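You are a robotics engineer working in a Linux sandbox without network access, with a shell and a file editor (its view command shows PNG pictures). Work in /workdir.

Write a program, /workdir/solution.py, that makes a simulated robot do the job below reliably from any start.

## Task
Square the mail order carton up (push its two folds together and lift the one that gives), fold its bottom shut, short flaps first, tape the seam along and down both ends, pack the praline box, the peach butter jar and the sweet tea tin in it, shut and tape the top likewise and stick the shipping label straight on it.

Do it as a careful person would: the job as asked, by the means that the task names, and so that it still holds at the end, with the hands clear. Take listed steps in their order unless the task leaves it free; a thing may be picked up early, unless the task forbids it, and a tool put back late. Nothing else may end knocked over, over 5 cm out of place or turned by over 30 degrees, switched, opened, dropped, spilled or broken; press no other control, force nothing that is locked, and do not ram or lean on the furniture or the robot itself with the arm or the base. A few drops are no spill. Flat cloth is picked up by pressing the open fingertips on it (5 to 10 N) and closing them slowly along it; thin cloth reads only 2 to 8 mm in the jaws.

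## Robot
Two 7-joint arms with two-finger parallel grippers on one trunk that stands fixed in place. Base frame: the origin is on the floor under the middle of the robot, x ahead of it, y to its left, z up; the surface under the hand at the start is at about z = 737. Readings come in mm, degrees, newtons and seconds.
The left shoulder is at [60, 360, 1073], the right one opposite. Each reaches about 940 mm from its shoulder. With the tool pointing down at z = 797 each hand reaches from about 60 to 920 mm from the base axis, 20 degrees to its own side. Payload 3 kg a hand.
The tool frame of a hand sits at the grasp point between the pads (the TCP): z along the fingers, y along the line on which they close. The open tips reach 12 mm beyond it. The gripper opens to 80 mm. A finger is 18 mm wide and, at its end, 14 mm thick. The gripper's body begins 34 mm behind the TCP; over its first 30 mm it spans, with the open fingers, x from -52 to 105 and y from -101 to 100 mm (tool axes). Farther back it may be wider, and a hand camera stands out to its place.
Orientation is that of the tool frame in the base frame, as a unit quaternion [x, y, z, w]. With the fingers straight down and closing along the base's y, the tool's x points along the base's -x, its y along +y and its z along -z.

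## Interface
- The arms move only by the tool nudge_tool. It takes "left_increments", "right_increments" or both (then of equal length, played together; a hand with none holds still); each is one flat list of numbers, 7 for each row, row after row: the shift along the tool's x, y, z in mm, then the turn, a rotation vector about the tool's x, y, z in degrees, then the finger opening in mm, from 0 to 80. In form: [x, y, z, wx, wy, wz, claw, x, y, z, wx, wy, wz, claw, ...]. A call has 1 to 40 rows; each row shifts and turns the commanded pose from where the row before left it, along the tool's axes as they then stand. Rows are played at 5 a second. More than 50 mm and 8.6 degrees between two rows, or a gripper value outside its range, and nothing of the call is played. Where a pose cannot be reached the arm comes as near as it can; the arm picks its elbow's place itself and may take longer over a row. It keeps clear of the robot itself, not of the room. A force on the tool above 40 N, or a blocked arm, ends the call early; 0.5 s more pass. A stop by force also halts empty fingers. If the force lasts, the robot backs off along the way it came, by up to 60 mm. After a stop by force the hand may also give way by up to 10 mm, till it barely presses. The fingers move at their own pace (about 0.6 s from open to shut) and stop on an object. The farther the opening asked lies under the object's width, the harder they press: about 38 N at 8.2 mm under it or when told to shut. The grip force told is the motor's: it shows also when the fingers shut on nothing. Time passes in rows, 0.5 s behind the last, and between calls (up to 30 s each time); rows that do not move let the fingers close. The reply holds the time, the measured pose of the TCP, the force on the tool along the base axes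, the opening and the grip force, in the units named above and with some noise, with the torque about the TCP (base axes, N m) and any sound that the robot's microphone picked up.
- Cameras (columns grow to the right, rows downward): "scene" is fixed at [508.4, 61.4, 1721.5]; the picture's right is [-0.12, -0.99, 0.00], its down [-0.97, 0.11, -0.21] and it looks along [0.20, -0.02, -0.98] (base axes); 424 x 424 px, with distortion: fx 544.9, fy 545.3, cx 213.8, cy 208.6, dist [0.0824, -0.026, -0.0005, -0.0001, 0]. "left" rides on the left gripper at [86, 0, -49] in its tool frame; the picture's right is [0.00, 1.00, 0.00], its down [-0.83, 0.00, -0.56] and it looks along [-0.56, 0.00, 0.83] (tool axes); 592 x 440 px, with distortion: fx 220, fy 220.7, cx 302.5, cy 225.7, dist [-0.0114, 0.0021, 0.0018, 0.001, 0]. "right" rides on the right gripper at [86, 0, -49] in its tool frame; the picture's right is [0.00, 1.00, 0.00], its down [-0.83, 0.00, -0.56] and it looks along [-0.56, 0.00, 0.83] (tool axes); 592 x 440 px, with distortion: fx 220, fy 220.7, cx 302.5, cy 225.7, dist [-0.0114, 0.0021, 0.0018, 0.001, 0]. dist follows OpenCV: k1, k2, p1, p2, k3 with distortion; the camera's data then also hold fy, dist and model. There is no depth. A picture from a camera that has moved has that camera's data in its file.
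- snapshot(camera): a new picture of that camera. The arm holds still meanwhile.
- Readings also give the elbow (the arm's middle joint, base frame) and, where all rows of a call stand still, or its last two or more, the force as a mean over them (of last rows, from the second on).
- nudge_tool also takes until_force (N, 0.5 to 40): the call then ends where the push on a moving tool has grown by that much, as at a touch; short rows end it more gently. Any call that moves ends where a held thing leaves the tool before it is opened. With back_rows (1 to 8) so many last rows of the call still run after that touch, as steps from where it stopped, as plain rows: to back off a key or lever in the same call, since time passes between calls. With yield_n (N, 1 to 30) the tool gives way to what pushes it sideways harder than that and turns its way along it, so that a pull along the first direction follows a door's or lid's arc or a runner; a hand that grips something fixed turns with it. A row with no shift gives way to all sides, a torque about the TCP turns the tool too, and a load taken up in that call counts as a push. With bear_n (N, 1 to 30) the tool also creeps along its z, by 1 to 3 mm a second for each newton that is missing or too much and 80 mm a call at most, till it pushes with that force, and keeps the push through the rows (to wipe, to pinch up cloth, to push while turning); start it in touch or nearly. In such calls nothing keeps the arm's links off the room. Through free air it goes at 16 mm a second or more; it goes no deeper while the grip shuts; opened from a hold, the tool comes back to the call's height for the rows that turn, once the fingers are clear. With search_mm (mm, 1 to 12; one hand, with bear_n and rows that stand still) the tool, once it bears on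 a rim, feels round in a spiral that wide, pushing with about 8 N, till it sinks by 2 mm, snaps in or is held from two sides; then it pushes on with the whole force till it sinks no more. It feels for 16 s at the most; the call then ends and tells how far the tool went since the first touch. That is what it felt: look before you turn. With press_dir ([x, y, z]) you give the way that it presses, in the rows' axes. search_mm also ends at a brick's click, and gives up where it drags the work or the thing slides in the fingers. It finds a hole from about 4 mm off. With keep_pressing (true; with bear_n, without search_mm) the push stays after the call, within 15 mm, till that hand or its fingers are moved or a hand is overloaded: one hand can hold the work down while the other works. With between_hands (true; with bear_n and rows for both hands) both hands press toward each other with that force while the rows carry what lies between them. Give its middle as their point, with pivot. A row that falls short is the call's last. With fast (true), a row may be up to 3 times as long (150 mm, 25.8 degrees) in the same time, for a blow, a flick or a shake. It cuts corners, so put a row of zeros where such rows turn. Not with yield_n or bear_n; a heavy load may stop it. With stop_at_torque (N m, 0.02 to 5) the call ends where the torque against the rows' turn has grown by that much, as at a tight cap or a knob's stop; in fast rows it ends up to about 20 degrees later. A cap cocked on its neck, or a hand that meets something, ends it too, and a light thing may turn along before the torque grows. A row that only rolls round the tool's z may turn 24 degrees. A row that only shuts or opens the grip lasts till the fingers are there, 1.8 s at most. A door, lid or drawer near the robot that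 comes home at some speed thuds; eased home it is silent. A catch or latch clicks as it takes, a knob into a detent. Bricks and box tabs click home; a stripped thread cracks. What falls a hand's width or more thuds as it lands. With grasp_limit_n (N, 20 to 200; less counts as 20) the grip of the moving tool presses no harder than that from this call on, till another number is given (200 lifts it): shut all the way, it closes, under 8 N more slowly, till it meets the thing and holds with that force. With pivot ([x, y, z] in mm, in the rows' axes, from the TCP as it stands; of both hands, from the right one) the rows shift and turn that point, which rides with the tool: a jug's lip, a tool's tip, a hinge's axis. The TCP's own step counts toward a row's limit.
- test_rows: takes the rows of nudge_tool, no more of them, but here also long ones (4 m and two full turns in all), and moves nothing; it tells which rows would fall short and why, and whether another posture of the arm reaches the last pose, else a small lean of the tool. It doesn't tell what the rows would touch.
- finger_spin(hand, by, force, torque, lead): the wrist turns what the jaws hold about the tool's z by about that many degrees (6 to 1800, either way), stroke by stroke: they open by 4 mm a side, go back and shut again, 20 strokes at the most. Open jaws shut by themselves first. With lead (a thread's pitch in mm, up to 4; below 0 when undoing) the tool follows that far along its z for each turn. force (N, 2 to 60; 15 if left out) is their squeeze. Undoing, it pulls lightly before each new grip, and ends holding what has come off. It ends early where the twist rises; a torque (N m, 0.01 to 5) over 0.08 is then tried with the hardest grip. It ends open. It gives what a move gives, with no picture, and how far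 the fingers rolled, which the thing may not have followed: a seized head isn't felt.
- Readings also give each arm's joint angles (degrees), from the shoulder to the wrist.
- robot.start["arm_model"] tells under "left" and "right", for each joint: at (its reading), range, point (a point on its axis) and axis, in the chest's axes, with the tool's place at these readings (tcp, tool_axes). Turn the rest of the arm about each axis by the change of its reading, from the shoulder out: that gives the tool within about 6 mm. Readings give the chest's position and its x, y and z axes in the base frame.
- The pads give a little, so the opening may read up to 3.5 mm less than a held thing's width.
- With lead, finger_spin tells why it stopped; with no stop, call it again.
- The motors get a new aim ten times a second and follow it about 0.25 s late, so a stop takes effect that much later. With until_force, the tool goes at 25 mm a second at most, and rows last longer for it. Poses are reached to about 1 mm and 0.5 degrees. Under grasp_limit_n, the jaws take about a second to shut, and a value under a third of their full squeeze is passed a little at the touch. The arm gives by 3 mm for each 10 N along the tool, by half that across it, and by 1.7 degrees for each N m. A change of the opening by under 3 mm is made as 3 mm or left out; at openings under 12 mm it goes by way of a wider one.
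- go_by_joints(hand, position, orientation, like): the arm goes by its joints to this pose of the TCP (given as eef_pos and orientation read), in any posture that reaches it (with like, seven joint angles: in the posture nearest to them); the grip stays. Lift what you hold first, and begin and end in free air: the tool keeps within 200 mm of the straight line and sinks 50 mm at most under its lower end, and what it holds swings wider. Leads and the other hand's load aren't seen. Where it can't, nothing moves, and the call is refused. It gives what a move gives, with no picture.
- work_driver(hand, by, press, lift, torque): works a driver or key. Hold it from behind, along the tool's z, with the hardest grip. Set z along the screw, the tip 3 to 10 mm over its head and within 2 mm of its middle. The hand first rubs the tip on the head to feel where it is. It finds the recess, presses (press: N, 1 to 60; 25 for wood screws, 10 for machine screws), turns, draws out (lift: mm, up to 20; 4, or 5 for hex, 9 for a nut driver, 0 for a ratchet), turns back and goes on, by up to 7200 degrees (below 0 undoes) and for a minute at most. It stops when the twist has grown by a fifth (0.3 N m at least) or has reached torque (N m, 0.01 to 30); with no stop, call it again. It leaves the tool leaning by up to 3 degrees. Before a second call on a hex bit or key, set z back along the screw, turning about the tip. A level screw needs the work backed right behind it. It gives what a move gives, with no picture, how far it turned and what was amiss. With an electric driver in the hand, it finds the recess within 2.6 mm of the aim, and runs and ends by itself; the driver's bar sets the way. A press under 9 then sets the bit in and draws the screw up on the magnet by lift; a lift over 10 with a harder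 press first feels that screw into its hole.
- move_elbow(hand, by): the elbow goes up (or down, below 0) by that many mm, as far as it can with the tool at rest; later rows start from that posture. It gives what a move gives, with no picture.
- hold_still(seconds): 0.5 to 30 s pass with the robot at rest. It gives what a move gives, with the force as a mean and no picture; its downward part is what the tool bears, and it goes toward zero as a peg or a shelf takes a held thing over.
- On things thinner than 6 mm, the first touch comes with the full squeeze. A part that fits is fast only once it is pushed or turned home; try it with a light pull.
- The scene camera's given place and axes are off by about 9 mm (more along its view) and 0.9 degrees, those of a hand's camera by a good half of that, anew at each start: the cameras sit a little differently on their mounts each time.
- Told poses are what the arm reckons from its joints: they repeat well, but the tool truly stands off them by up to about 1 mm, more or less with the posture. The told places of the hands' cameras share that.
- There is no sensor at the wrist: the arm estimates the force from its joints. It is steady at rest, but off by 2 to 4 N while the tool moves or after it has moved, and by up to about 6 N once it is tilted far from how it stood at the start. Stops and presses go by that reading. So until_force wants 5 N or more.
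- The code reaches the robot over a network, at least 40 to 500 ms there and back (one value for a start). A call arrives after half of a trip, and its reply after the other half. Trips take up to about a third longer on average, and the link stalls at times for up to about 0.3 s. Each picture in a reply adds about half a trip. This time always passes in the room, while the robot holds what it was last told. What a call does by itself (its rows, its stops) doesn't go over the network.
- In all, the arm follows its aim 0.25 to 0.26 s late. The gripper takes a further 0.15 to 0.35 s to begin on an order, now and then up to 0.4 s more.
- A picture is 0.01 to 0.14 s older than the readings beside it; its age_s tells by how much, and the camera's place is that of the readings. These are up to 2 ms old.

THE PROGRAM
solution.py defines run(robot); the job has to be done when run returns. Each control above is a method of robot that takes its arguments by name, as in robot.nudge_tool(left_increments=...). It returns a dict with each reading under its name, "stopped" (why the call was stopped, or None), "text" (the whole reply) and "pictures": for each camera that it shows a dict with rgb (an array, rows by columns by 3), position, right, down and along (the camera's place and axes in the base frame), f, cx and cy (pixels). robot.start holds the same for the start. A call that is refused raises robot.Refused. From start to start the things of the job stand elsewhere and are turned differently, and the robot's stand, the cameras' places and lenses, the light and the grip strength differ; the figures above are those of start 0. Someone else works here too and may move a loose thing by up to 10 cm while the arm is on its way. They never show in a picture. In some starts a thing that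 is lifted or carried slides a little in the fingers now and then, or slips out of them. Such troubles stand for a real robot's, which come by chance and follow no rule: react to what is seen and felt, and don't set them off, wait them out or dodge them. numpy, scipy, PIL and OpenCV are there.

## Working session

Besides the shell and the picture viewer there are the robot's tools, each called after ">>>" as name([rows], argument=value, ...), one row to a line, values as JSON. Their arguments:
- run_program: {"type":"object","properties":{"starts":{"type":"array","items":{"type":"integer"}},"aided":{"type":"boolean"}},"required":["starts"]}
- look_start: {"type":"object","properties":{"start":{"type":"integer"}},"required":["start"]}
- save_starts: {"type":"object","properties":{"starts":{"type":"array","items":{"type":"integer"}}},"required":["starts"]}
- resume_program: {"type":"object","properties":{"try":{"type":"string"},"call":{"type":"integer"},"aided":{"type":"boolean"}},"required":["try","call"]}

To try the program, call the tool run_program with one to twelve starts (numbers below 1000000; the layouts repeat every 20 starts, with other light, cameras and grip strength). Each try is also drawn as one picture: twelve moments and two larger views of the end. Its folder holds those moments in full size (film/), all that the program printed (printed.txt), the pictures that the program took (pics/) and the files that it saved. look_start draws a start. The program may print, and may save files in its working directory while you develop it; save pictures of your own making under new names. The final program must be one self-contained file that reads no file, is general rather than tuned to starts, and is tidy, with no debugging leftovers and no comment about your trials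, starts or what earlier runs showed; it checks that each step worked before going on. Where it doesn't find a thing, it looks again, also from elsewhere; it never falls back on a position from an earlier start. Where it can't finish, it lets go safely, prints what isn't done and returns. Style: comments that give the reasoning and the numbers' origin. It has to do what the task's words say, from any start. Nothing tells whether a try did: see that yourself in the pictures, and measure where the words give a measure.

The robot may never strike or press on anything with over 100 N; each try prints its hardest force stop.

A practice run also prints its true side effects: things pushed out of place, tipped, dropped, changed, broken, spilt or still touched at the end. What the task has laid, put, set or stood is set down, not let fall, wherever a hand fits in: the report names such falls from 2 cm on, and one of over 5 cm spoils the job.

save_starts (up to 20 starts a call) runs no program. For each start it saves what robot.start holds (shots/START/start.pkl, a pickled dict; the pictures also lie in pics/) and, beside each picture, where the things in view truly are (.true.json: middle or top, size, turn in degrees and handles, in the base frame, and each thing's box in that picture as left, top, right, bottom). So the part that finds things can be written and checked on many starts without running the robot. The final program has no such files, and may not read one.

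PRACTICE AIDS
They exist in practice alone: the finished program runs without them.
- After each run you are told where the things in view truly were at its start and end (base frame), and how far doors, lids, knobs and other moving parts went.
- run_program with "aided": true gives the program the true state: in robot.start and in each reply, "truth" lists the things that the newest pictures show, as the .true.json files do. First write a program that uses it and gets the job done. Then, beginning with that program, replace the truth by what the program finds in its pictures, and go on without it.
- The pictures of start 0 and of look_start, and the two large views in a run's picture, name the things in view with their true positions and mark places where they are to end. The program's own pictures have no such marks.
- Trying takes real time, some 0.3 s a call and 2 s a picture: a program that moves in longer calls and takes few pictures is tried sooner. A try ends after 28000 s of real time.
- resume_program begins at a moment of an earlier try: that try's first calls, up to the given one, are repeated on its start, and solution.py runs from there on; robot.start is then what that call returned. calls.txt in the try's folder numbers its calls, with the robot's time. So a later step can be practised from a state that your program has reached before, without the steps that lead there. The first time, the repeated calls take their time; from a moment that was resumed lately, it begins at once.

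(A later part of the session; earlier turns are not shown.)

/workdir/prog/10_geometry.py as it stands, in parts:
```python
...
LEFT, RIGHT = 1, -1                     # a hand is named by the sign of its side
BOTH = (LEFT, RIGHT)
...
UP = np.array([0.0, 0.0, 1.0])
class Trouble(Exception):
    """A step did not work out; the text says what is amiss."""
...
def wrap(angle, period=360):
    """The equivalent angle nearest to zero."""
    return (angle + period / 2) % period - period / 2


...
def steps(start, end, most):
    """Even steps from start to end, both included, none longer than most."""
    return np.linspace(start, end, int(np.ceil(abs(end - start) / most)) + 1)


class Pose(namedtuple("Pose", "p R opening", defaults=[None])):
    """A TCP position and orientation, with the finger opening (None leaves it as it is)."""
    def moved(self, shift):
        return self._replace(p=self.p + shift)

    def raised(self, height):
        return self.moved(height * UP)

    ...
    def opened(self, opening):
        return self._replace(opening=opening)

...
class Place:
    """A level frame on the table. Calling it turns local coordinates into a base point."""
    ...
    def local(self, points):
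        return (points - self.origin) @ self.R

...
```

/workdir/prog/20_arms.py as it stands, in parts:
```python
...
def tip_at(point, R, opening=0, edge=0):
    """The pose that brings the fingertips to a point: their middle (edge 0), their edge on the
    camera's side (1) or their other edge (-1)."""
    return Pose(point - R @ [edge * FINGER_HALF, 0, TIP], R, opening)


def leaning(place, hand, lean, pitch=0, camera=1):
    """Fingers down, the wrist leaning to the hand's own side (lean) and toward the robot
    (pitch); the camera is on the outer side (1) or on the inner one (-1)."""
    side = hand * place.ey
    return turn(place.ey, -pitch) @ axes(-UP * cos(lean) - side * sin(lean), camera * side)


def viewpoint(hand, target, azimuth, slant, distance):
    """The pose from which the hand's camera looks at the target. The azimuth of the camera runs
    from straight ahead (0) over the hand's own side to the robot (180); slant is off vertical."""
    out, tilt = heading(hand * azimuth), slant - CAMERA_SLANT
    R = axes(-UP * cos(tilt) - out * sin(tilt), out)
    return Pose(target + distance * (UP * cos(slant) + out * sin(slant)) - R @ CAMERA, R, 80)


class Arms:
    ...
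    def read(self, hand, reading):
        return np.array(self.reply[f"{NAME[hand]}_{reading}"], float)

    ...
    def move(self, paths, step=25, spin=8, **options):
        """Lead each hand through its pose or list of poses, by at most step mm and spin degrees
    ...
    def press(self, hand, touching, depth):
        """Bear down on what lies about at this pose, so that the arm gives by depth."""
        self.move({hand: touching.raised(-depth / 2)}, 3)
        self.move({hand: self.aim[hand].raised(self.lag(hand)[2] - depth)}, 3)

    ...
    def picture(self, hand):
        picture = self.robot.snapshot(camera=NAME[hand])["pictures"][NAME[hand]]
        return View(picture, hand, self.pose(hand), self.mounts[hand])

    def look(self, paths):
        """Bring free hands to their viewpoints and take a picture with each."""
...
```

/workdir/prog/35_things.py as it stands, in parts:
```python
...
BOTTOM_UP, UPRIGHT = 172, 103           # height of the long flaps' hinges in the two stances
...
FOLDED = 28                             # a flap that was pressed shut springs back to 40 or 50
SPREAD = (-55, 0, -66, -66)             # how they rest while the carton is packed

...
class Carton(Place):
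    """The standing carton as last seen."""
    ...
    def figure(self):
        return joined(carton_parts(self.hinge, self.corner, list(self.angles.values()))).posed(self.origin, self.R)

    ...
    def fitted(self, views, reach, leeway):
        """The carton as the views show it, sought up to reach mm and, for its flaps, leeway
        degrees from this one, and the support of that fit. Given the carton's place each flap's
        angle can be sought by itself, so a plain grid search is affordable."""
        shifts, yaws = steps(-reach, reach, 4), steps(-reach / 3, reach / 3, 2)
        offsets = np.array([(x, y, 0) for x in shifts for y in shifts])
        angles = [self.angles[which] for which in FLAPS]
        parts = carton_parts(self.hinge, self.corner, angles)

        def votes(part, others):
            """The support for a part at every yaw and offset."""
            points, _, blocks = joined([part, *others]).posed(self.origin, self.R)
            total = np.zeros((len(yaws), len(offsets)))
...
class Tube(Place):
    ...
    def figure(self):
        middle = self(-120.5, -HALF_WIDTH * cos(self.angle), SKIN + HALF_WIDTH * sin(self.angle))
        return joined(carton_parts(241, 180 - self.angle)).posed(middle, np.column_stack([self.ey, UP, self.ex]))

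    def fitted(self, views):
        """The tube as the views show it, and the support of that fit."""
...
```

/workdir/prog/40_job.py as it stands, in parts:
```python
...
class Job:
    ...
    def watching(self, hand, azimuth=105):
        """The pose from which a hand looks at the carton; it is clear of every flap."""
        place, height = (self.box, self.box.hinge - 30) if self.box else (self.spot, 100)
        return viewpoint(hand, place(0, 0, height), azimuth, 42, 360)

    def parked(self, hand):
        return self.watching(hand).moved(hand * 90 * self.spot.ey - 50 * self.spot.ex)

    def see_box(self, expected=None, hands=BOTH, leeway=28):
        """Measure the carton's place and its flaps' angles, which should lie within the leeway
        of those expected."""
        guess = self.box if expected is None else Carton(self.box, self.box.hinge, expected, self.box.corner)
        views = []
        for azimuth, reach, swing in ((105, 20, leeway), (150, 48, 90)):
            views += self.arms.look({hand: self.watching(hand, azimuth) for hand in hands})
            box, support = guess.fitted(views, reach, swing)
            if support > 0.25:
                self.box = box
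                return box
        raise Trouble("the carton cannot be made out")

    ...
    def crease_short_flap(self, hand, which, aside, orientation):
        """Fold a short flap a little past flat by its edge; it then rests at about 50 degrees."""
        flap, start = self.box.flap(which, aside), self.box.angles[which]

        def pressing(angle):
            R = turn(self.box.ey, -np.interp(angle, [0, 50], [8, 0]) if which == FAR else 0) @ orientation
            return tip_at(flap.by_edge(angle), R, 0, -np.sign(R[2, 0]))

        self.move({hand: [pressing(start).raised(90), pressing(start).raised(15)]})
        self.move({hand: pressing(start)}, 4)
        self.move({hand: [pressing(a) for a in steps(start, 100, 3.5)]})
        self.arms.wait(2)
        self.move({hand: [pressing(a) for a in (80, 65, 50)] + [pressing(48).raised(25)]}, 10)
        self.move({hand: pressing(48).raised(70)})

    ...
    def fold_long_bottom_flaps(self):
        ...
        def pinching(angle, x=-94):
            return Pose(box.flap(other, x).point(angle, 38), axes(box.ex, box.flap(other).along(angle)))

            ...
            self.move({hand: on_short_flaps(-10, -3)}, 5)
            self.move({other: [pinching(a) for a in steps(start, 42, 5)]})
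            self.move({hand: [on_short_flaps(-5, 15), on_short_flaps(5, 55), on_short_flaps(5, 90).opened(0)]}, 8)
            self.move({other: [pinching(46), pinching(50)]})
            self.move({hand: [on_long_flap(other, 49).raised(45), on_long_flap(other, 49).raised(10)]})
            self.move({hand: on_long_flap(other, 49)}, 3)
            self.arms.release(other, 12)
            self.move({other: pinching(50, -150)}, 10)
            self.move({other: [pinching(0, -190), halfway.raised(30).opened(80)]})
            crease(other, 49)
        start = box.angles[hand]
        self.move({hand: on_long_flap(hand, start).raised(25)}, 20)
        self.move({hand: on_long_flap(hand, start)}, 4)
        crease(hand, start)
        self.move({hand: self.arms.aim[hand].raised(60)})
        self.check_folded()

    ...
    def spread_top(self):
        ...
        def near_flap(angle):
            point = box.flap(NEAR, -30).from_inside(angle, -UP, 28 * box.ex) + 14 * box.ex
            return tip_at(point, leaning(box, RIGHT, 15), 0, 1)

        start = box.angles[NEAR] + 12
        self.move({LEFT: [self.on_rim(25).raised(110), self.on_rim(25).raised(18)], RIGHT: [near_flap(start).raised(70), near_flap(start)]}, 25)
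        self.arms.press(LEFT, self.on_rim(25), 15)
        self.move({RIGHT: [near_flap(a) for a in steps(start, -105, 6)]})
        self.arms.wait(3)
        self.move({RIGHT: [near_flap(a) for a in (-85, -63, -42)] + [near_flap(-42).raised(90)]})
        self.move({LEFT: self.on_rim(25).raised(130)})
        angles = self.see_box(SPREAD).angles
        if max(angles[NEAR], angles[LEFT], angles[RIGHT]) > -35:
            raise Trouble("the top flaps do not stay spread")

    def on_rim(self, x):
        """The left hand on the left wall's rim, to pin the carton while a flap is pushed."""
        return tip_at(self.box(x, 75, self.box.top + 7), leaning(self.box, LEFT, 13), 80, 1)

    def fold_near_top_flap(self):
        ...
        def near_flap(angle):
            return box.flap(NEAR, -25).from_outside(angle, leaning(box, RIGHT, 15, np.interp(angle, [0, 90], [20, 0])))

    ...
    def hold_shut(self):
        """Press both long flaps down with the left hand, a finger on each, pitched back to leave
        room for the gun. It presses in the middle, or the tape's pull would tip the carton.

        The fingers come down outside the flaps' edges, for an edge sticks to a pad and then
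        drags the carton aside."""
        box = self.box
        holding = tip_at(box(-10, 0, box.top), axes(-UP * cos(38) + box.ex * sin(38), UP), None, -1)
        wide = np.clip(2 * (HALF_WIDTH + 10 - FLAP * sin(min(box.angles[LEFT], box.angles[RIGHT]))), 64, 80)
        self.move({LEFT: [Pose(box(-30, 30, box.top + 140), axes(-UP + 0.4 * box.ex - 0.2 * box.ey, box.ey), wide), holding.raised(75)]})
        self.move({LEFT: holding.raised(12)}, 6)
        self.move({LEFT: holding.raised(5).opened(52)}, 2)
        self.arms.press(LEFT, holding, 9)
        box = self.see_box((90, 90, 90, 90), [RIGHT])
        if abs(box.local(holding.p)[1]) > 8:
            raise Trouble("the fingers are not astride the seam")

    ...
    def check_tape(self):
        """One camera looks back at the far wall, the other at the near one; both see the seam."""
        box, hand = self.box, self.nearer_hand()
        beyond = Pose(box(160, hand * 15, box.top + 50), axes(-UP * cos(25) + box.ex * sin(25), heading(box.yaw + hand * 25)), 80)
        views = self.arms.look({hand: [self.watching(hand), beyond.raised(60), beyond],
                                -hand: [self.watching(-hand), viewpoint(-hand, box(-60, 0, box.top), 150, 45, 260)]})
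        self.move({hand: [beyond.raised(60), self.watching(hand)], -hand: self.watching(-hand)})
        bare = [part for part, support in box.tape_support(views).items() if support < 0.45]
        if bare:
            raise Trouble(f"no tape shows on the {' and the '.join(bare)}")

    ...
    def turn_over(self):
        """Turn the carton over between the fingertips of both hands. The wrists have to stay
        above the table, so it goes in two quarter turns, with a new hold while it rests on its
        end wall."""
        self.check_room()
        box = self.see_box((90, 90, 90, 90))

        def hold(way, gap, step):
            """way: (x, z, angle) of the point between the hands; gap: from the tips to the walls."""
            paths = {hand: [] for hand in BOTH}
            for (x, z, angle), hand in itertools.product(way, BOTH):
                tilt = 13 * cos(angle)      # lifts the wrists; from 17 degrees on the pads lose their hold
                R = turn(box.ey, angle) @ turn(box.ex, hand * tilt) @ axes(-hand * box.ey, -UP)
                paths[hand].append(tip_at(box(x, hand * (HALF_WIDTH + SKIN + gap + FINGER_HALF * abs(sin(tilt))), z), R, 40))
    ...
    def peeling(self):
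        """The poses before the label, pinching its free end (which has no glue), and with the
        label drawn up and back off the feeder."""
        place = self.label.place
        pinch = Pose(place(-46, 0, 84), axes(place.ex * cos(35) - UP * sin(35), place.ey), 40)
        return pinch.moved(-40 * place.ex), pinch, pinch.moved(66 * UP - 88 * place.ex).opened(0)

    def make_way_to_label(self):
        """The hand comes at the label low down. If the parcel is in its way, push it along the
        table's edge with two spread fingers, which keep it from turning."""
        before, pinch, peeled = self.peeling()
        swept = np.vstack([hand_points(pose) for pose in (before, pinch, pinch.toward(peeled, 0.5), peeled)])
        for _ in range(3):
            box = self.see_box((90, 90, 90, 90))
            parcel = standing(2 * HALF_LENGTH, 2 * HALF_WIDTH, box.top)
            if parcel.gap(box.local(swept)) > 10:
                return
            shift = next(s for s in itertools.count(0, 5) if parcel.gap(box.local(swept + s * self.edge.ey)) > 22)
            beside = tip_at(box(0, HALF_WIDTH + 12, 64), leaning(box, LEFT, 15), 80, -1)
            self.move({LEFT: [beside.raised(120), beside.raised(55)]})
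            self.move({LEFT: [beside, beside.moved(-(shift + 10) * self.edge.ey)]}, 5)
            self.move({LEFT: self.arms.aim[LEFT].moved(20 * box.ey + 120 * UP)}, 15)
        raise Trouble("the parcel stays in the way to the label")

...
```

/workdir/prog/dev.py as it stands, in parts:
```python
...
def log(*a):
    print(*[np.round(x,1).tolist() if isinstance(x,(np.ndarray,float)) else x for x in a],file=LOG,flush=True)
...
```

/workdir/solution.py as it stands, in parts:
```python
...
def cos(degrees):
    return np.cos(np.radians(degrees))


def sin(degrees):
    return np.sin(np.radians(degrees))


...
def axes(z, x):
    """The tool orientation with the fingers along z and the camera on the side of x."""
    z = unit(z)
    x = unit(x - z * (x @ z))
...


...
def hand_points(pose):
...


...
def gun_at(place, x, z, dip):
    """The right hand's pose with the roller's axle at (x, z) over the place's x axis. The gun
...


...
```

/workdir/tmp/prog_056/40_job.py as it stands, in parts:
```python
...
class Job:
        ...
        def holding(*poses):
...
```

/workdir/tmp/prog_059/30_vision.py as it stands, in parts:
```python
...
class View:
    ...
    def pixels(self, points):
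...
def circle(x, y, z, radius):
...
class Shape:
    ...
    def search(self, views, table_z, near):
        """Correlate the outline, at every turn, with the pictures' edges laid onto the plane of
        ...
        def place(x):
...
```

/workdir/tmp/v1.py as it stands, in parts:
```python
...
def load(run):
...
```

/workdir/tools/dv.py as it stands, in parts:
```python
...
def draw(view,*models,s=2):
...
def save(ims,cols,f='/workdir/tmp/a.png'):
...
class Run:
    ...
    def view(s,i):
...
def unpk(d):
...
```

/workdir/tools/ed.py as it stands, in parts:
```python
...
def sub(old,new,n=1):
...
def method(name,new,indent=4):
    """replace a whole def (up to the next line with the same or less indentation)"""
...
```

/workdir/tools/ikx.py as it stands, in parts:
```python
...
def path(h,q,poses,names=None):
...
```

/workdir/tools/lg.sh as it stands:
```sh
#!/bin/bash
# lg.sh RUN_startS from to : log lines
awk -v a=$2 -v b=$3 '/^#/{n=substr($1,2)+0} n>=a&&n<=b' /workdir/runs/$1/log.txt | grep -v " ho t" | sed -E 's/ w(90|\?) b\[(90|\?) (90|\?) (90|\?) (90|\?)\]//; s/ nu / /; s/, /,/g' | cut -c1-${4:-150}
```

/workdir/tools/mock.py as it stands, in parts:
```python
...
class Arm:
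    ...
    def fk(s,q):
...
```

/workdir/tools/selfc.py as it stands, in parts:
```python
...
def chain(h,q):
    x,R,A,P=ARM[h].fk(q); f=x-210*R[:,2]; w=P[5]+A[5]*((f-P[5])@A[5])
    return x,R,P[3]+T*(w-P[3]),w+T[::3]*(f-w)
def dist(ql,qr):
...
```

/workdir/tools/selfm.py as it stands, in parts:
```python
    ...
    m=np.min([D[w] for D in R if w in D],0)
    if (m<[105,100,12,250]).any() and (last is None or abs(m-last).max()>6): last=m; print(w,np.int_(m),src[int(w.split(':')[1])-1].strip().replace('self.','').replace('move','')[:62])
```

```bash
cd /workdir; export OMP_NUM_THREADS=1; cat > tmp/sc.py <<'EOF'
import sys,glob,pickle,numpy as np
sys.path.insert(0,'/workdir/tools')
from mock import ARM
from scipy.optimize import differential_evolution
S=[]
for d in sorted(glob.glob('/workdir/runs/05[79]_*')+glob.glob('/workdir/runs/06*')):
    for n,w,name,r in pickle.load(open(d+'/dev.pkl','rb'))['hist']:
        if 'left_joint angles' not in r or name!='nudge_tool': continue
        bad='meet the other' in r['text']
        if not bad and ('back_off' in w or 'check_tape' in w): continue
        c=[]
        for h in ARM:
            x,R,A,P=ARM[h].fk(np.radians(r[h+'_joint angles'])); f=x-210*R[:,2]; wc=P[5]+A[5]*((f-P[5])@A[5]); c.append([P[3],P[4],P[5],P[6],x,wc,f,A[5],R[:,2]])
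        S.append((bad,w,np.array(c)))
C=np.array([s[2] for s in S]); bad=np.array([s[0] for s in S]); keep=np.linalg.norm(C[:,0,5]-C[:,1,5],axis=1)<480; C=C[keep]; bad=bad[keep]; W=np.array([s[1] for s in S])[keep]
T=np.linspace(0,1,9)[None,:,None]
def seg(a,b): return a[:,None]+T*(b-a)[:,None]
def dd(u,v): return np.linalg.norm(u[:,:,None]-v[:,None],axis=-1).min((1,2))
for s in(-80,0,80):
    P=[np.concatenate([seg(C[:,i,0],C[:,i,5]),seg((C[:,i,0]+C[:,i,5])/2+s*C[:,i,7],C[:,i,5]+s*C[:,i,7]),seg(C[:,i,5],C[:,i,6]),seg(C[:,i,6]-50*C[:,i,8],C[:,i,4]-100*C[:,i,8])],1) for i in(0,1)]
    D=dd(*P); print(s,np.int_(np.sort(D[bad]))[::2],'ok',np.int_(np.sort(D[~bad])[:12]),W[~bad][D[~bad].argmin()])
EOF
python tmp/sc.py
```

```text
-80 [100 107 109 113 117 131] ok [ 90 109 110 114 115 116 116 116 116 116 116 117] fold_near_top_flap:1418
0 [169 179 184 187 188 191] ok [142 142 143 143 143 144 144 144 144 144 144 144] spread_top:1291
80 [ 93 167 179 184 188 192] ok [114 114 119 120 122 123 132 133 135 135 136 136] fold_long_bottom_flaps:1400
```

```bash
cd /workdir; export OMP_NUM_THREADS=1; python - <<'EOF'
s=open('/workdir/tools/selfc.py').read()
s=s.replace("return x,R,P[3]+T*(w-P[3]),w+T[::3]*(f-w)","m=(P[3]+w)/2; return x,R,np.vstack([P[3]+T*(w-P[3]),m-80*A[5]+T[::3]*(w-m)]),np.vstack([w+T[::3]*(f-w),f+(T[::3]*160-50)*R[:,2]])")
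open('/workdir/tools/selfc.py','w').write(s)
s=open('/workdir/tools/selfm.py').read().replace("[105,100,12,250]","[85,70,10,150]")
open('/workdir/tools/selfm.py','w').write(s)
EOF
cat > tmp/e4.py <<'EOF'
import sys; sys.path.insert(0,'tools')
from ed import *
sub("((105, 20, leeway), (150, 48, 90))","((105, 20, leeway), (130, 48, 90))")
sub("return tip_at(point, leaning(box, RIGHT, 15), 0, 1)","return tip_at(point, leaning(box, RIGHT, 28), 0, 1)")
sub("leaning(box, RIGHT, 15, np.interp(angle, [0, 90], [20, 0])))","leaning(box, RIGHT, np.interp(angle, [70, 95], [30, 15]), np.interp(angle, [0, 90], [20, 0])))")
sub("self.move({hand: [pressing(start).raised(90), pressing(start).raised(15)]})","self.move({hand: [pressing(start).raised(90), pressing(start).raised(15)], -hand: self.parked(-hand)})")
sub("holding = tip_at(box(-10, 0, box.top)","holding = tip_at(box(-17, 0, box.top)")
sub("self.arms.press(LEFT, holding, 9)","self.arms.press(LEFT, holding, 10)")
sub('''        views = self.arms.look({hand: [self.watching(hand), beyond.raised(60), beyond],
                                -hand: [self.watching(-hand), viewpoint(-hand, box(-60, 0, box.top), 150, 45, 260)]})
        self.move({hand: [beyond.raised(60), self.watching(hand)], -hand: self.watching(-hand)})
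''','''        views = self.arms.look({hand: [self.watching(hand), beyond.raised(60), beyond], -hand: self.parked(-hand)})
        self.move({hand: [beyond.raised(60), self.parked(hand)]})
        views += self.arms.look({-hand: viewpoint(-hand, box(-60, 0, box.top), 150, 45, 260)})
        self.move({-hand: self.watching(-hand)})
''')
sub('''            self.move({LEFT: self.arms.aim[LEFT].moved(20 * box.ey + 120 * UP)}, 15)
''','''            self.box = Carton(Place(box.origin - shift * self.edge.ey, box.yaw), UPRIGHT, box.angles.values())
            self.move({LEFT: self.arms.aim[LEFT].moved(20 * box.ey + 120 * UP)}, 15)
''')
sub("self.move({LEFT: [beside.raised(120), beside.raised(55)]})","self.move({LEFT: [beside.raised(120), beside.raised(55)], RIGHT: self.parked(RIGHT)})")
EOF
python tmp/e4.py; python tools/build.py; python tools/mock2.py | grep -E 'SHORT|FAIL'| cut -c1-200; python tools/selfm.py; bash tools/lg.sh 060_start96 195 260 150 | grep -B7 'astride'
```

```text
see_box:992 [113  99  48 147] views += arms.look({hand: watching(hand, azimuth) for hand in 
fold_long_bottom_flaps:1396 [156 123  39 130] ({hand: [on_long_flap(other, 49).raised(45), on_long_flap(othe
fold_long_bottom_flaps:1397 [147 117  38 125] ({hand: on_long_flap(other, 49)}, 3)
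fold_long_bottom_flaps:1399 [149 124  48 129] ({other: pinching(50, -150)}, 10)
fold_long_bottom_flaps:1400 [ 72 135  69 113] ({other: [pinching(0, -190), halfway.raised(30).opened(80)]})
fold_long_bottom_flaps:1401 [ 56 134  74 112] crease(other, 49)
fold_long_bottom_flaps:1403 [ 97 163  61 126] ({hand: on_long_flap(hand, start).raised(25)}, 20)
fold_long_bottom_flaps:1405 [ 71 149  95 146] crease(hand, start)
spread_top:1426 [106  92  22 149] (long_flaps([start], 60))
spread_top:1440 [ 98 117  64 147] arms.press(LEFT, on_rim(25), 15)
spread_top:1443 [ 68 126  75 132] ({RIGHT: [near_flap(a) for a in (-85, -63, -42)] + [near_flap(
spread_top:1444 [ 77 126  67 136] ({LEFT: on_rim(25).raised(130)})
lay_tape:1588 [116 108   4 220] far = touch_wall(1, -52, 86)
lay_tape:1590 [116 101   5 219] ({RIGHT: [gun(far - into, z, dip) for into, z, dip in ((3, -50
#222 hold_shut:1515 t423 l[1,-1,1]F[0,1,1]w64 r[0,0,0]F[0,-1,-1]w80 w90 b[87 87 49 49] t[0 ? 1 1] in[693,-70,916] y-9 
#223 hold_shut:1516 t426 l[1,-2,4]F[-2,0,7]w64 r[0,0,0]F[0,-1,-1]w80 w90 b[88 88 66 70] t[0 ? -0 2] in[693,-69,916] y-9 
#224 hold_shut:1517 t427 l[1,-1,5]F[0,0,8]w51 r[0,0,0]F[0,-1,-1]w80 w90 b[89 89 76 79] t[0 ? 0 2] in[693,-69,916] y-9 
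#225 hold_shut:1518 t428 l[1,-2,7]F[-1,1,11]w50 r[0,0,0]F[0,-1,-1]w80 w90 b[90 90 87 88] t[0 ? 0 2] in[693,-69,916] y-9 
#226 hold_shut:1518 t429 l[1,-2,7]F[-1,1,12]w50 r[0,0,0]F[0,-1,-1]w80 w90 b[90 90 89 90] t[0 ? 0 2] in[693,-69,916] y-9 
#227 see_box:992 t430 l[1,-2,7]F[-1,0,11]w50 r[-1,0,0]F[0,-2,-1]w80 w90 b[90 90 89 90] t[0 ? 0 2] in[693,-69,916] y-9 
  FIT Carton [50] [692.6,-61.2,749.8] -13.2 s0.34 c91 [93,95,95,94] err[2.5,-7.5] 4.2 w90 b[90 90 89 90] t[0 ? 0 2] in[693,-69,916] y-9 0.2s
== TROUBLE Trouble('the fingers are not astride the seam') ['tape:1524','hold_shut:1521']
```

```bash
cd /workdir; export OMP_NUM_THREADS=1; python - <<'EOF'
import glob,re,collections
R=collections.defaultdict(list)
for f in sorted(glob.glob('runs/05[6-9]_*/log.txt')+glob.glob('runs/06*/log.txt')):
    w=''
    for l in open(f):
        m=re.match(r'#\d+ (\w+)',l)
        if m and m[1]!='see_box': w=m[1]
        m=re.search(r'FIT Carton (\[.*?\]).* s([\d.]+) .*err\[(.*?), (.*?)\] (\S+)',l)
        if m: R[w].append((max(abs(float(m[3])),abs(float(m[4]))),abs(float(m[5])),float(m[2]),f[5:-8],m[1]))
import numpy as np
for w,v in R.items():
    a=np.array([x[:3] for x in v]); print(w,len(v),'err',np.sort(a[:,0])[-3:],'yaw',np.sort(a[:,1])[-2:],'sup',np.sort(a[:,2])[:3],np.median(a[:,2]).round(2))
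EOF
cat tools/dv.py | head -30; sed -n '/^def refine/,/^class Shape/p' prog/30_vision.py
```

```text
turn_over 23 err [2.3 2.4 2.8] yaw [0.8 0.8] sup [0.38 0.38 0.38] 0.41
spread_top 49 err [2.2 2.4 3. ] yaw [0.6 0.6] sup [0.39 0.4  0.42] 0.47
pack_good 73 err [1.4 1.4 1.6] yaw [0.7 0.7] sup [0.47 0.47 0.47] 0.51
fold_top 16 err [1.8 1.9 2.9] yaw [1.1 1.3] sup [0.37 0.37 0.38] 0.49
crease_short_flap 66 err [2.6 2.7 3.1] yaw [2.1 2.7] sup [0.35 0.36 0.36] 0.4
press 1 err [1.1] yaw [0.1] sup [0.51] 0.51
stick_label 13 err [  3.  159.1 182.5] yaw [53.8 88.2] sup [0.1  0.12 0.32] 0.35
stand_carton_up 25 err [4.1 4.1 4.8] yaw [1.  1.5] sup [0.33 0.35 0.36] 0.39
fold_bottom 10 err [1.5 2.4 2.6] yaw [1.  1.4] sup [0.33 0.34 0.36] 0.38
hold_shut 45 err [4.2 5.2 7.5] yaw [1.3 4.2] sup [0.3  0.31 0.33] 0.38
fold_long_bottom_flaps 15 err [1.4 2.2 3.1] yaw [1.7 2.6] sup [0.33 0.34 0.36] 0.37
check_room 7 err [2.8 3.  3.5] yaw [0.8 1.4] sup [0.35 0.39 0.4 ] 0.41
fold_near_top_flap 10 err [1.4 1.6 2. ] yaw [0.5 0.6] sup [0.47 0.49 0.49] 0.5
fold_long_top_flaps 10 err [1.  1.1 1.5] yaw [0.9 1.8] sup [0.35 0.36 0.37] 0.4
check_tape 5 err [1.1 1.3 2.9] yaw [0.5 0.6] sup [0.37 0.39 0.45] 0.45
seek 6 err [1.9 2.2 2.3] yaw [0.3 0.9] sup [0.36 0.38 0.38] 0.39
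back_off 32 err [98.3 99.  99.6] yaw [2.3 2.4] sup [0.15 0.18 0.2 ] 0.36
see_label 10 err [96.5 96.9 99.8] yaw [0.7 0.8] sup [0.17 0.24 0.25] 0.4
make_way_to_label 4 err [73.  92.8 97.3] yaw [0.6 0.8] sup [0.18 0.2  0.24] 0.22
"""offline access to the program's vision"""
import glob,pickle,time,sys,os,json
from PIL import Image
for f in ('10_geometry','20_arms','30_vision','35_things'):
    exec(compile(open(f'/workdir/prog/{f}.py').read(),f'/workdir/prog/{f}.py','exec'))
np.set_printoptions(precision=1,suppress=True,linewidth=200); cv2.setNumThreads(1)
def load49(run):
    S=pickle.load(open(run+'/shots.pkl','rb')); V=[]; T={}
    Ct=np.array([[0,1,0],[-.8267,0,-.5627],[-.5627,0,.8267]]).T
    for (h,n,r,p),f in zip(S,sorted(glob.glob(run+'/pics/*.png'))[3:]):
        p=dict(p,rgb=np.array(Image.open(f).convert('RGB'))); R=np.column_stack([p[k] for k in('right','down','along')])@Ct.T
        V.append(View(p,1 if h=='left' else -1,Pose(p['position']-R@[86,0,-49],R,80),np.zeros(6))); T.update({t['name']:t for t in r['truth']})
    calibrate(V,738)
    return V,T
def draw(view,*models,s=2):
    im=cv2.resize(view.rgb,None,fx=s,fy=s,interpolation=cv2.INTER_CUBIC)
    for m in models:
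        seen=view.sees(m[0],m[2])
        for uv,q in zip(view.pixels(m[0])[seen],view.support(m[0],m[1],True)[seen]): cv2.circle(im,tuple(np.int32(np.round((uv+.5)*s-.5))),1,(0,255,0) if q>.3 else (255,0,255),-1)
    return im[::-1,::-1]
def save(ims,cols,f='/workdir/tmp/a.png'):
    h=max(i.shape[0] for i in ims); w=max(i.shape[1] for i in ims); W=np.zeros((h*((len(ims)+cols-1)//cols),w*cols,3),np.uint8)
    for k,i in enumerate(ims): W[h*(k//cols):h*(k//cols)+i.shape[0],w*(k%cols):w*(k%cols)+i.shape[1]]=i
    Image.fromarray(W).save(f)
class Run:
    def __init__(s,name):
        s.dir=f'/workdir/runs/{name}'; D=pickle.load(open(s.dir+'/dev.pkl','rb')); vars(s).update(D); s.files=sorted(glob.glob(s.dir+'/pics/*.png'))[-len(s.shots):]
    def view(s,i):
        d=s.shots[i]; return View(dict(d['pic'],rgb=np.array(Image.open(s.files[i]).convert('RGB'))),d['hand'],Pose(*d['tool']),s.mounts[d['hand']])
def unpk(d):
def refine(views, model, start, stride):
    """Adjust the parameters of model(parameters) -> Figure until its edges lie on those of
    the pictures. Gives the parameters and the edges' mean support."""
    x = np.array(start, float)
    for narrow, scale in ((False, 1.0), (True, 0.4)):
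        points, _, blocks = model(x)
        seen = [view.sees(points, blocks) for view in views]
        count = sum(map(np.sum, seen)) + 5

        def cost(parameters):
            p, t, _ = model(parameters)
            return -sum(view.support(p, t, narrow) @ s for view, s in zip(views, seen)) / count

        simplex = np.vstack([x, x + scale * np.diag(stride)])
        fit = minimize(cost, x, method="Nelder-Mead", options=dict(initial_simplex=simplex, xatol=0.05, fatol=1))
        x = fit.x
    return x, -fit.fun


class Shape:
```

```bash
cd /workdir; export OMP_NUM_THREADS=1; cat > tmp/t1.py <<'EOF'
import sys; sys.path.insert(0,'tools')
from dv import *
import re
ims=[]
for s in (83,87,89,92,96,97):
    r=Run(f'060_start{s}'); rol=[int(x) for x in re.findall(r'ROLLER (\d+)',open(r.dir+'/log.txt').read())]
    for f in r.fits:
        if f['kind']=='Carton' and len(f['views'])==1:
            i=f['views'][0]; j=min(x for x in rol if x>i); T=r.shots[i]['truth']['inside']; o=[]
            for V in([r.view(i)],[r.view(i),r.view(j)]):
                p,sup=unpk(f['guess']).fitted(V,*f['args']); o+=[p.local(np.array(T['top']))[:2],round(wrap(T['yaw']-p.yaw,180),1),round(sup,2)]
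            print(s,i,*o)
            if s==96 and not ims: ims=[draw(v,p.figure(),s=1) for v in V]
save(ims,2)
EOF
python tmp/t1.py; grep -h 'FIT Carton' runs/060_start96/log.txt | tail -4 | sed -E 's/.* (s0[^ ]*).* /\1 /'
```

```text
83 33 [ 1.8 -2.9] 0.3 0.35 [ 1.7 -1.6] 0.4 0.35
83 91 [ 1.8 -1.5] 0.6 0.3 [ 2.3 -1.1] 0.7 0.35
87 30 [-1.8 -1.9] -0.3 0.39 [-0.  -1.1] 0.3 0.38
87 43 [ 0.4 -2. ] -1.1 0.43 [ 3.3 -1.4] 0.2 0.28
89 39 [-0.6 -1.1] -0.7 0.36 [ 0.3 -0.2] -0.4 0.37
89 79 [ 0.7 -1. ] -0.6 0.34 [ 1.8 -0.4] -0.4 0.36
92 36 [ 0.  -1.6] -1.1 0.4 [ 0.2 -1.2] -0.6 0.36
92 93 [-0.2 -1.3] -0.8 0.45 [ 0.7 -1.3] -0.6 0.3
92 104 [ 0.8 -1.1] 0.1 0.45 [ 1.4 -1. ] 0.1 0.27
96 50 [ 2.1 -7.5] 4.2 0.34 [0.5 0.2] -0.1 0.23
96 55 [ 0.5 -2.6] -0.1 0.34 [ 0.8 -0.3] 0.1 0.25
96 97 [ 1.6 -2.3] 0.1 0.38 [ 1.9 -1.2] 0.3 0.27
97 33 [-1.   0.2] 0.3 0.38 [ 1.3 -0.1] 0.6 0.33
97 70 [-0.1  0.4] -0.5 0.36 [ 0.2 -0.2] -0.2 0.35
s0.25 0.4s
s0.17 10.4s
s0.20 1.0s
s0.15 13.5s
```

View /workdir/tmp/a.png

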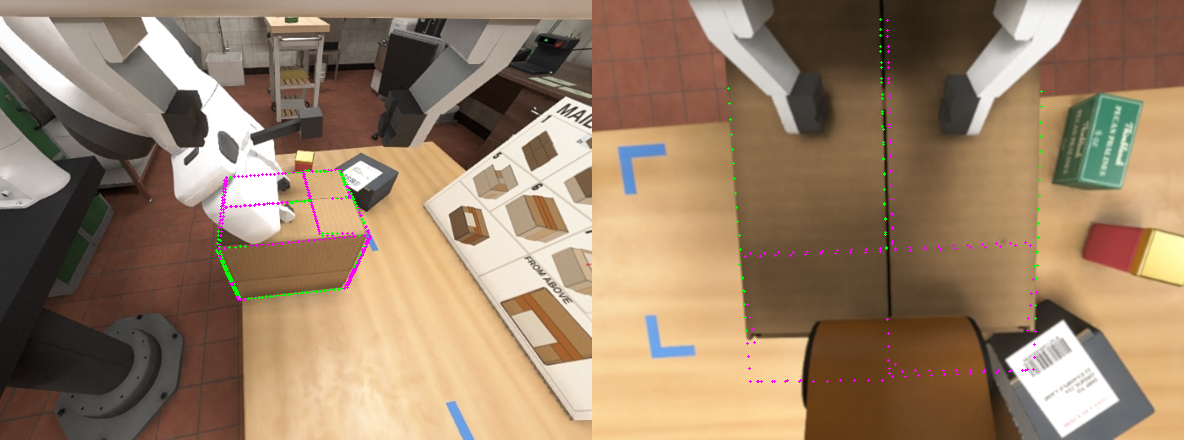

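```bash
cd /workdir; export OMP_NUM_THREADS=1; cat > tools/boxway.py <<'EOF'
"""where the standing carton shifts by more than N mm"""
import sys,glob,re,numpy as np
for f in sorted(glob.glob(f'/workdir/runs/{sys.argv[1]}*/log.txt')):
    last=None;o=[];on=False
    for l in open(f):
        on=on or 'STAGE 5' in l
        m=re.match(r'#(\d+) (\S+).* in\[(.*?)\] y(\S+)',l)
        if m and on:
            p=np.array(eval(m[3])[:2]+(float(m[4]),)); 
            if last is not None and 'turn_over' not in m[2]:
                d=p-last; d[2]=(d[2]+90)%180-90
                if np.linalg.norm(d*[1,1,2])>float(sys.argv[2]): o.append(f"{m[1]} {m[2][-12:]}{np.int_(d).tolist()}".replace(', ',','))
            last=p
    print(f.split('start')[1][:-8],*o)
EOF
python tools/boxway.py 060 9
```

```text
83 154 m_flaps:1405[2,9,0]
87 137 m_flaps:1405[5,-8,0]
89 496 o_label:1726[4,-108,1]
92 155 m_flaps:1392[-6,-5,-3]
96 200 m_flaps:1392[-6,-4,-3] 232 ack_off:1022[-22,4,0] 575 o_label:1726[-13,-85,0]
97
```

```bash
cd /workdir; export OMP_NUM_THREADS=1; cat > tmp/t2.py <<'EOF'
import sys; sys.path.insert(0,'tools')
from dv import *
r=Run('060_start97'); f=[f for f in r.fits if f['kind']=='label'][-1]; P=unpk(f['got']); ims=[]
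T=r.shots[79]['truth']; print({k:(T[k]['size'],P.local(np.array(T[k]['centre']))) for k in T if 'label' in k})
def crop(v):
    c=v.pixels(P(-20,0,60)[None])[0]; s=6; im=cv2.resize(v.rgb,None,fx=s,fy=s,interpolation=cv2.INTER_CUBIC)
    for x,col in((-29,(255,0,0)),(-36,(0,255,0)),(-52,(0,0,255))):
        for uv in v.pixels(np.array([P(x,y,75) for y in range(-70,71,10)])): cv2.circle(im,tuple(np.int32((uv+.5)*s)),2,col,-1)
    x,y=np.int_(c*s); return im[max(0,y-220):y+220,max(0,x-300):x+300][::-1,::-1]
save([crop(r.view(79)),crop(r.view(len(r.shots)-2))],2)
for n,w,name,h in r.hist:
    if 459<=n<=463 or (n>464 and 'peel' in w): 
        t=[t for t in h.get('truth',[]) if 'label' in t['name']]; print(n,P.local(np.array(h['left_eef_pos'])),h['left_grip_width'],h['left_ft_torque'],[P.local(np.array(x['centre'])) for x in t])
EOF
python tmp/t2.py | sed 's/array//g'
```

```text
{'shipping label': ([68.0, 104.0, 0.0], ([ 0.8,  0.6, 74.7])), 'label feeder': ([120.0, 118.0, 75.0], ([31.9,  0.5, 36.7]))}
459 [-86.    0.7  85.1] 40.0 [-0.15, -0.17, -0.08] [([ 0.8,  0.6, 74.7]), ([31.9,  0.5, 36.7])]
460 [-45.9   0.7  84.3] 40.0 [-0.1, -0.17, -0.04] [([ 0.8,  0.6, 74.7]), ([31.9,  0.5, 36.7])]
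461 [-43.7   0.2  92.5] 0.3 [0.02, -0.13, -0.15] [([ 2.9, -0.3, 84.7]), ([31.9,  0.5, 36.7])]
462 [-43.7   0.3  92.6] 0.3 [-0.01, -0.13, -0.15] [([ 2.9, -0.3, 84.7]), ([31.9,  0.5, 36.7])]
463 [-43.6   0.8  91.3] 14.2 [-0.1, -0.11, -0.15] [([ 0.9, -0.4, 81.7]), ([31.9,  0.5, 36.7])]
494 [-91.9  35.9 199.8] 80.0 [-0.12, 0.04, -0.11] [([-0.2,  0.5, 74.7]), ([31.9,  0.5, 36.7])]
495 [-85.9  -0.6 183.7] 40.0 [-0.12, -0.12, -0.26] [([-0.2,  0.5, 74.7]), ([31.9,  0.5, 36.7])]
496 [-86.   -0.1  84.1] 40.0 [-0.18, -0.19, -0.18] [([-0.2,  0.5, 74.7]), ([31.9,  0.5, 36.7])]
497 [-45.3  -0.4  84.4] 40.0 [-0.27, 0.02, -0.11] [([-0.2,  0.5, 74.7]), ([31.9,  0.5, 36.7])]
498 [-42.4  -0.1  91. ] 0.3 [-0.18, -0.48, -0.2] [([ 2.9, -0.3, 83.7]), ([31.9,  0.5, 36.7])]
499 [-133.6   -0.1  148.6] 0.3 [-0.13, -0.13, -0.17] [([-98.3,  -0.4, 115.7]), ([30.9,  0.4, 36.7])]
```

View /workdir/tmp/a.png

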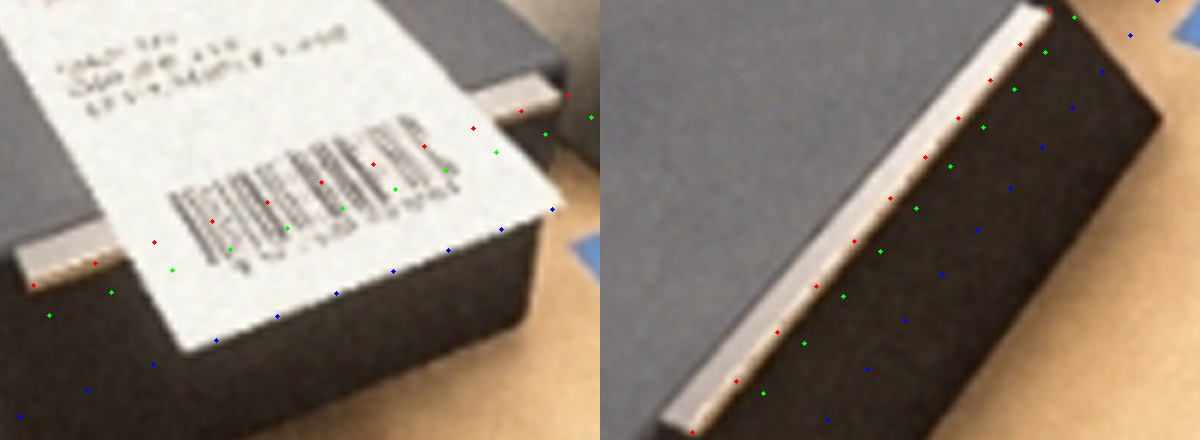

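```bash
cd /workdir; export OMP_NUM_THREADS=1; cat > tmp/e5.py <<'EOF'
import sys; sys.path.insert(0,'tools')
from ed import *
sub("Pose(place(-46, 0, 84)","Pose(place(-45, 0, 89)")
sub("pinch.moved(66 * UP - 88 * place.ex)","pinch.moved(61 * UP - 89 * place.ex)")
method('see_box','''
    def see_box(self, expected=None, holder=None, leeway=28):
        """Measure the carton's place and its flaps' angles, which should lie within the leeway
        of those expected. A hand that holds the carton looks from where it is."""
        guess = self.box if expected is None else Carton(self.box, self.box.hinge, expected, self.box.corner)
        views = [self.arms.picture(holder)] if holder else []
        for azimuth, reach, swing in ((105, 20, leeway), (130, 48, 90), (80, 120, leeway)):
            views += self.arms.look({hand: self.watching(hand, azimuth) for hand in BOTH if hand != holder})
            box, support = guess.fitted(views, reach, swing)
            if support > 0.28:
                self.box = box
                return box
        raise Trouble("the carton cannot be made out")
''')
sub("self.see_box((90, 90, 90, 90), [RIGHT])","self.see_box(SHUT, holder=LEFT)")
sub("self.see_box((90, 90, 90, 90))","self.see_box(SHUT)",2)
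sub("UPRIGHT, box.angles.values())\n            self.move({LEFT: self.arms","UPRIGHT, SHUT)\n            self.move({LEFT: self.arms")
sub("SPREAD = (-55","SHUT = (90, 90, 90, 90)\nSPREAD = (-55")
sub("steps(-reach / 3, reach / 3, 2)","steps(-min(reach / 3, 20), min(reach / 3, 20), 2)")
sub("self.move({other: [pinching(0, -190), halfway.raised(30).opened(80)]})","self.move({other: [pinching(0, -190).moved(other * 70 * box.ey), halfway.moved(other * 60 * box.ey + 30 * UP).opened(80)]})")
sub('''        self.move({RIGHT: [near_flap(a) for a in (-85, -63, -42)] + [near_flap(-42).raised(90)]})
        self.move({LEFT: self.on_rim(25).raised(130)})
''','''        self.move({RIGHT: [near_flap(a) for a in (-85, -63, -42)]})
        self.move({hand: self.arms.aim[hand].moved(100 * UP + hand * 40 * box.ey) for hand in BOTH})
''')
EOF
python tmp/e5.py; python tools/build.py; python tools/mock2.py | grep -E 'SHORT|FAIL'| cut -c1-200; python tools/selfm.py | cut -c1-60; cat > tmp/t1.py <<'EOF'
import sys; sys.path.insert(0,'tools')
from dv import *
r=Run('060_start96'); f=[f for f in r.fits if f['kind']=='Carton'][-1]; V=[r.view(i) for i in f['views']]; t=time.time(); p,s=unpk(f['guess']).fitted(V,120,28); print(p.origin,p.yaw,s,time.time()-t)
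EOF
python tmp/t1.py
```

```text
fold_long_bottom_flaps:1397 [156 123  39 130] ({hand: [on_lo
fold_long_bottom_flaps:1398 [147 117  38 125] ({hand: on_lon
fold_long_bottom_flaps:1400 [149 124  48 129] ({other: pinch
spread_top:1427 [106  92  22 149] (long_flaps([start], 60))
spread_top:1441 [ 98 117  64 147] arms.press(LEFT, on_rim(25
lay_tape:1589 [116 108   4 220] far = touch_wall(1, -52, 86)
lay_tape:1591 [116 101   5 219] ({RIGHT: [gun(far - into, z,
[ 665.8 -156.5  749.8] -8.950089597276879 0.2623976150432568 73.61637282371521
```

```bash
cd /workdir; export OMP_NUM_THREADS=1; cat > tmp/e6.py <<'EOF'
import sys; sys.path.insert(0,'tools')
from ed import *
sub("for azimuth, reach, swing in ((105, 20, leeway), (130, 48, 90), (80, 120, leeway)):","for azimuth, reach, swing, enough in ((105, 20, leeway, 0.28), (130, 48, 90, 0.28), (80, 120, leeway, 0.23)):")
sub("            if support > 0.28:","            if support > enough:")
sub("shifts, yaws = steps(-reach, reach, 4), steps(-min(reach / 3, 20), min(reach / 3, 20), 2)","spun = min(reach / 3, 18)\n        shifts, yaws = steps(-reach, reach, max(4, reach / 20)), steps(-spun, spun, 2)")
EOF
python tmp/e6.py; python tools/build.py; python - <<'EOF'
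G={}; exec(open('solution.py').read(),G); globals().update(G)
box=Place([0,0,0],0); H=tip_at(box(-17,0,0),axes(-UP*cos(38)+box.ex*sin(38),UP),52,-1); A=hand_points(H)
for x,z,d in((116,-52,86),(111,-42,85),(110,-25,83),(110,-5,81),(84,36,92),(78,11,94)):
    B=hand_points(gun_at(box,x,z,d).opened(22)); D=np.linalg.norm(A[:,None]-B,axis=-1); i,j=np.unravel_index(D.argmin(),D.shape); print(round(D.min()),np.int_(A[i]),np.int_(B[j]))
EOF
```

```text
8 [ 33 -20 125] [ 36 -26 126]
7 [ 25 -20 134] [ 28 -26 135]
9 [ 18 -20 144] [ 20 -26 149]
12 [ 18 -20 144] [ 18 -32 146]
59 [ 18 -20 144] [ 22 -32 202]
37 [ 18 -20 144] [ 22 -32 179]
```

```bash
cd /workdir; export OMP_NUM_THREADS=1; cat > tmp/e7.py <<'EOF'
import sys; sys.path.insert(0,'tools')
from ed import *
sub('''        self.move({LEFT: holding.raised(5).opened(52)}, 2)
''','''        holding = holding.moved(5 * box.ey)     # the right palm will pass close by the left camera
        self.move({LEFT: holding.raised(5).opened(52)}, 2)
''')
sub("if abs(box.local(holding.p)[1]) > 8:","if not -3 < box.local(holding.p)[1] < 15:")
EOF
python tmp/e7.py; python tools/build.py; python tools/mock2.py 0 16 | cut -c1-200; cp -r prog tmp/prog_061
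```

```text
L0 spot [662, -24] t808  | HIT turn_over:1659 left shipping label -1
L16 spot [653, -76] t810  | 
```

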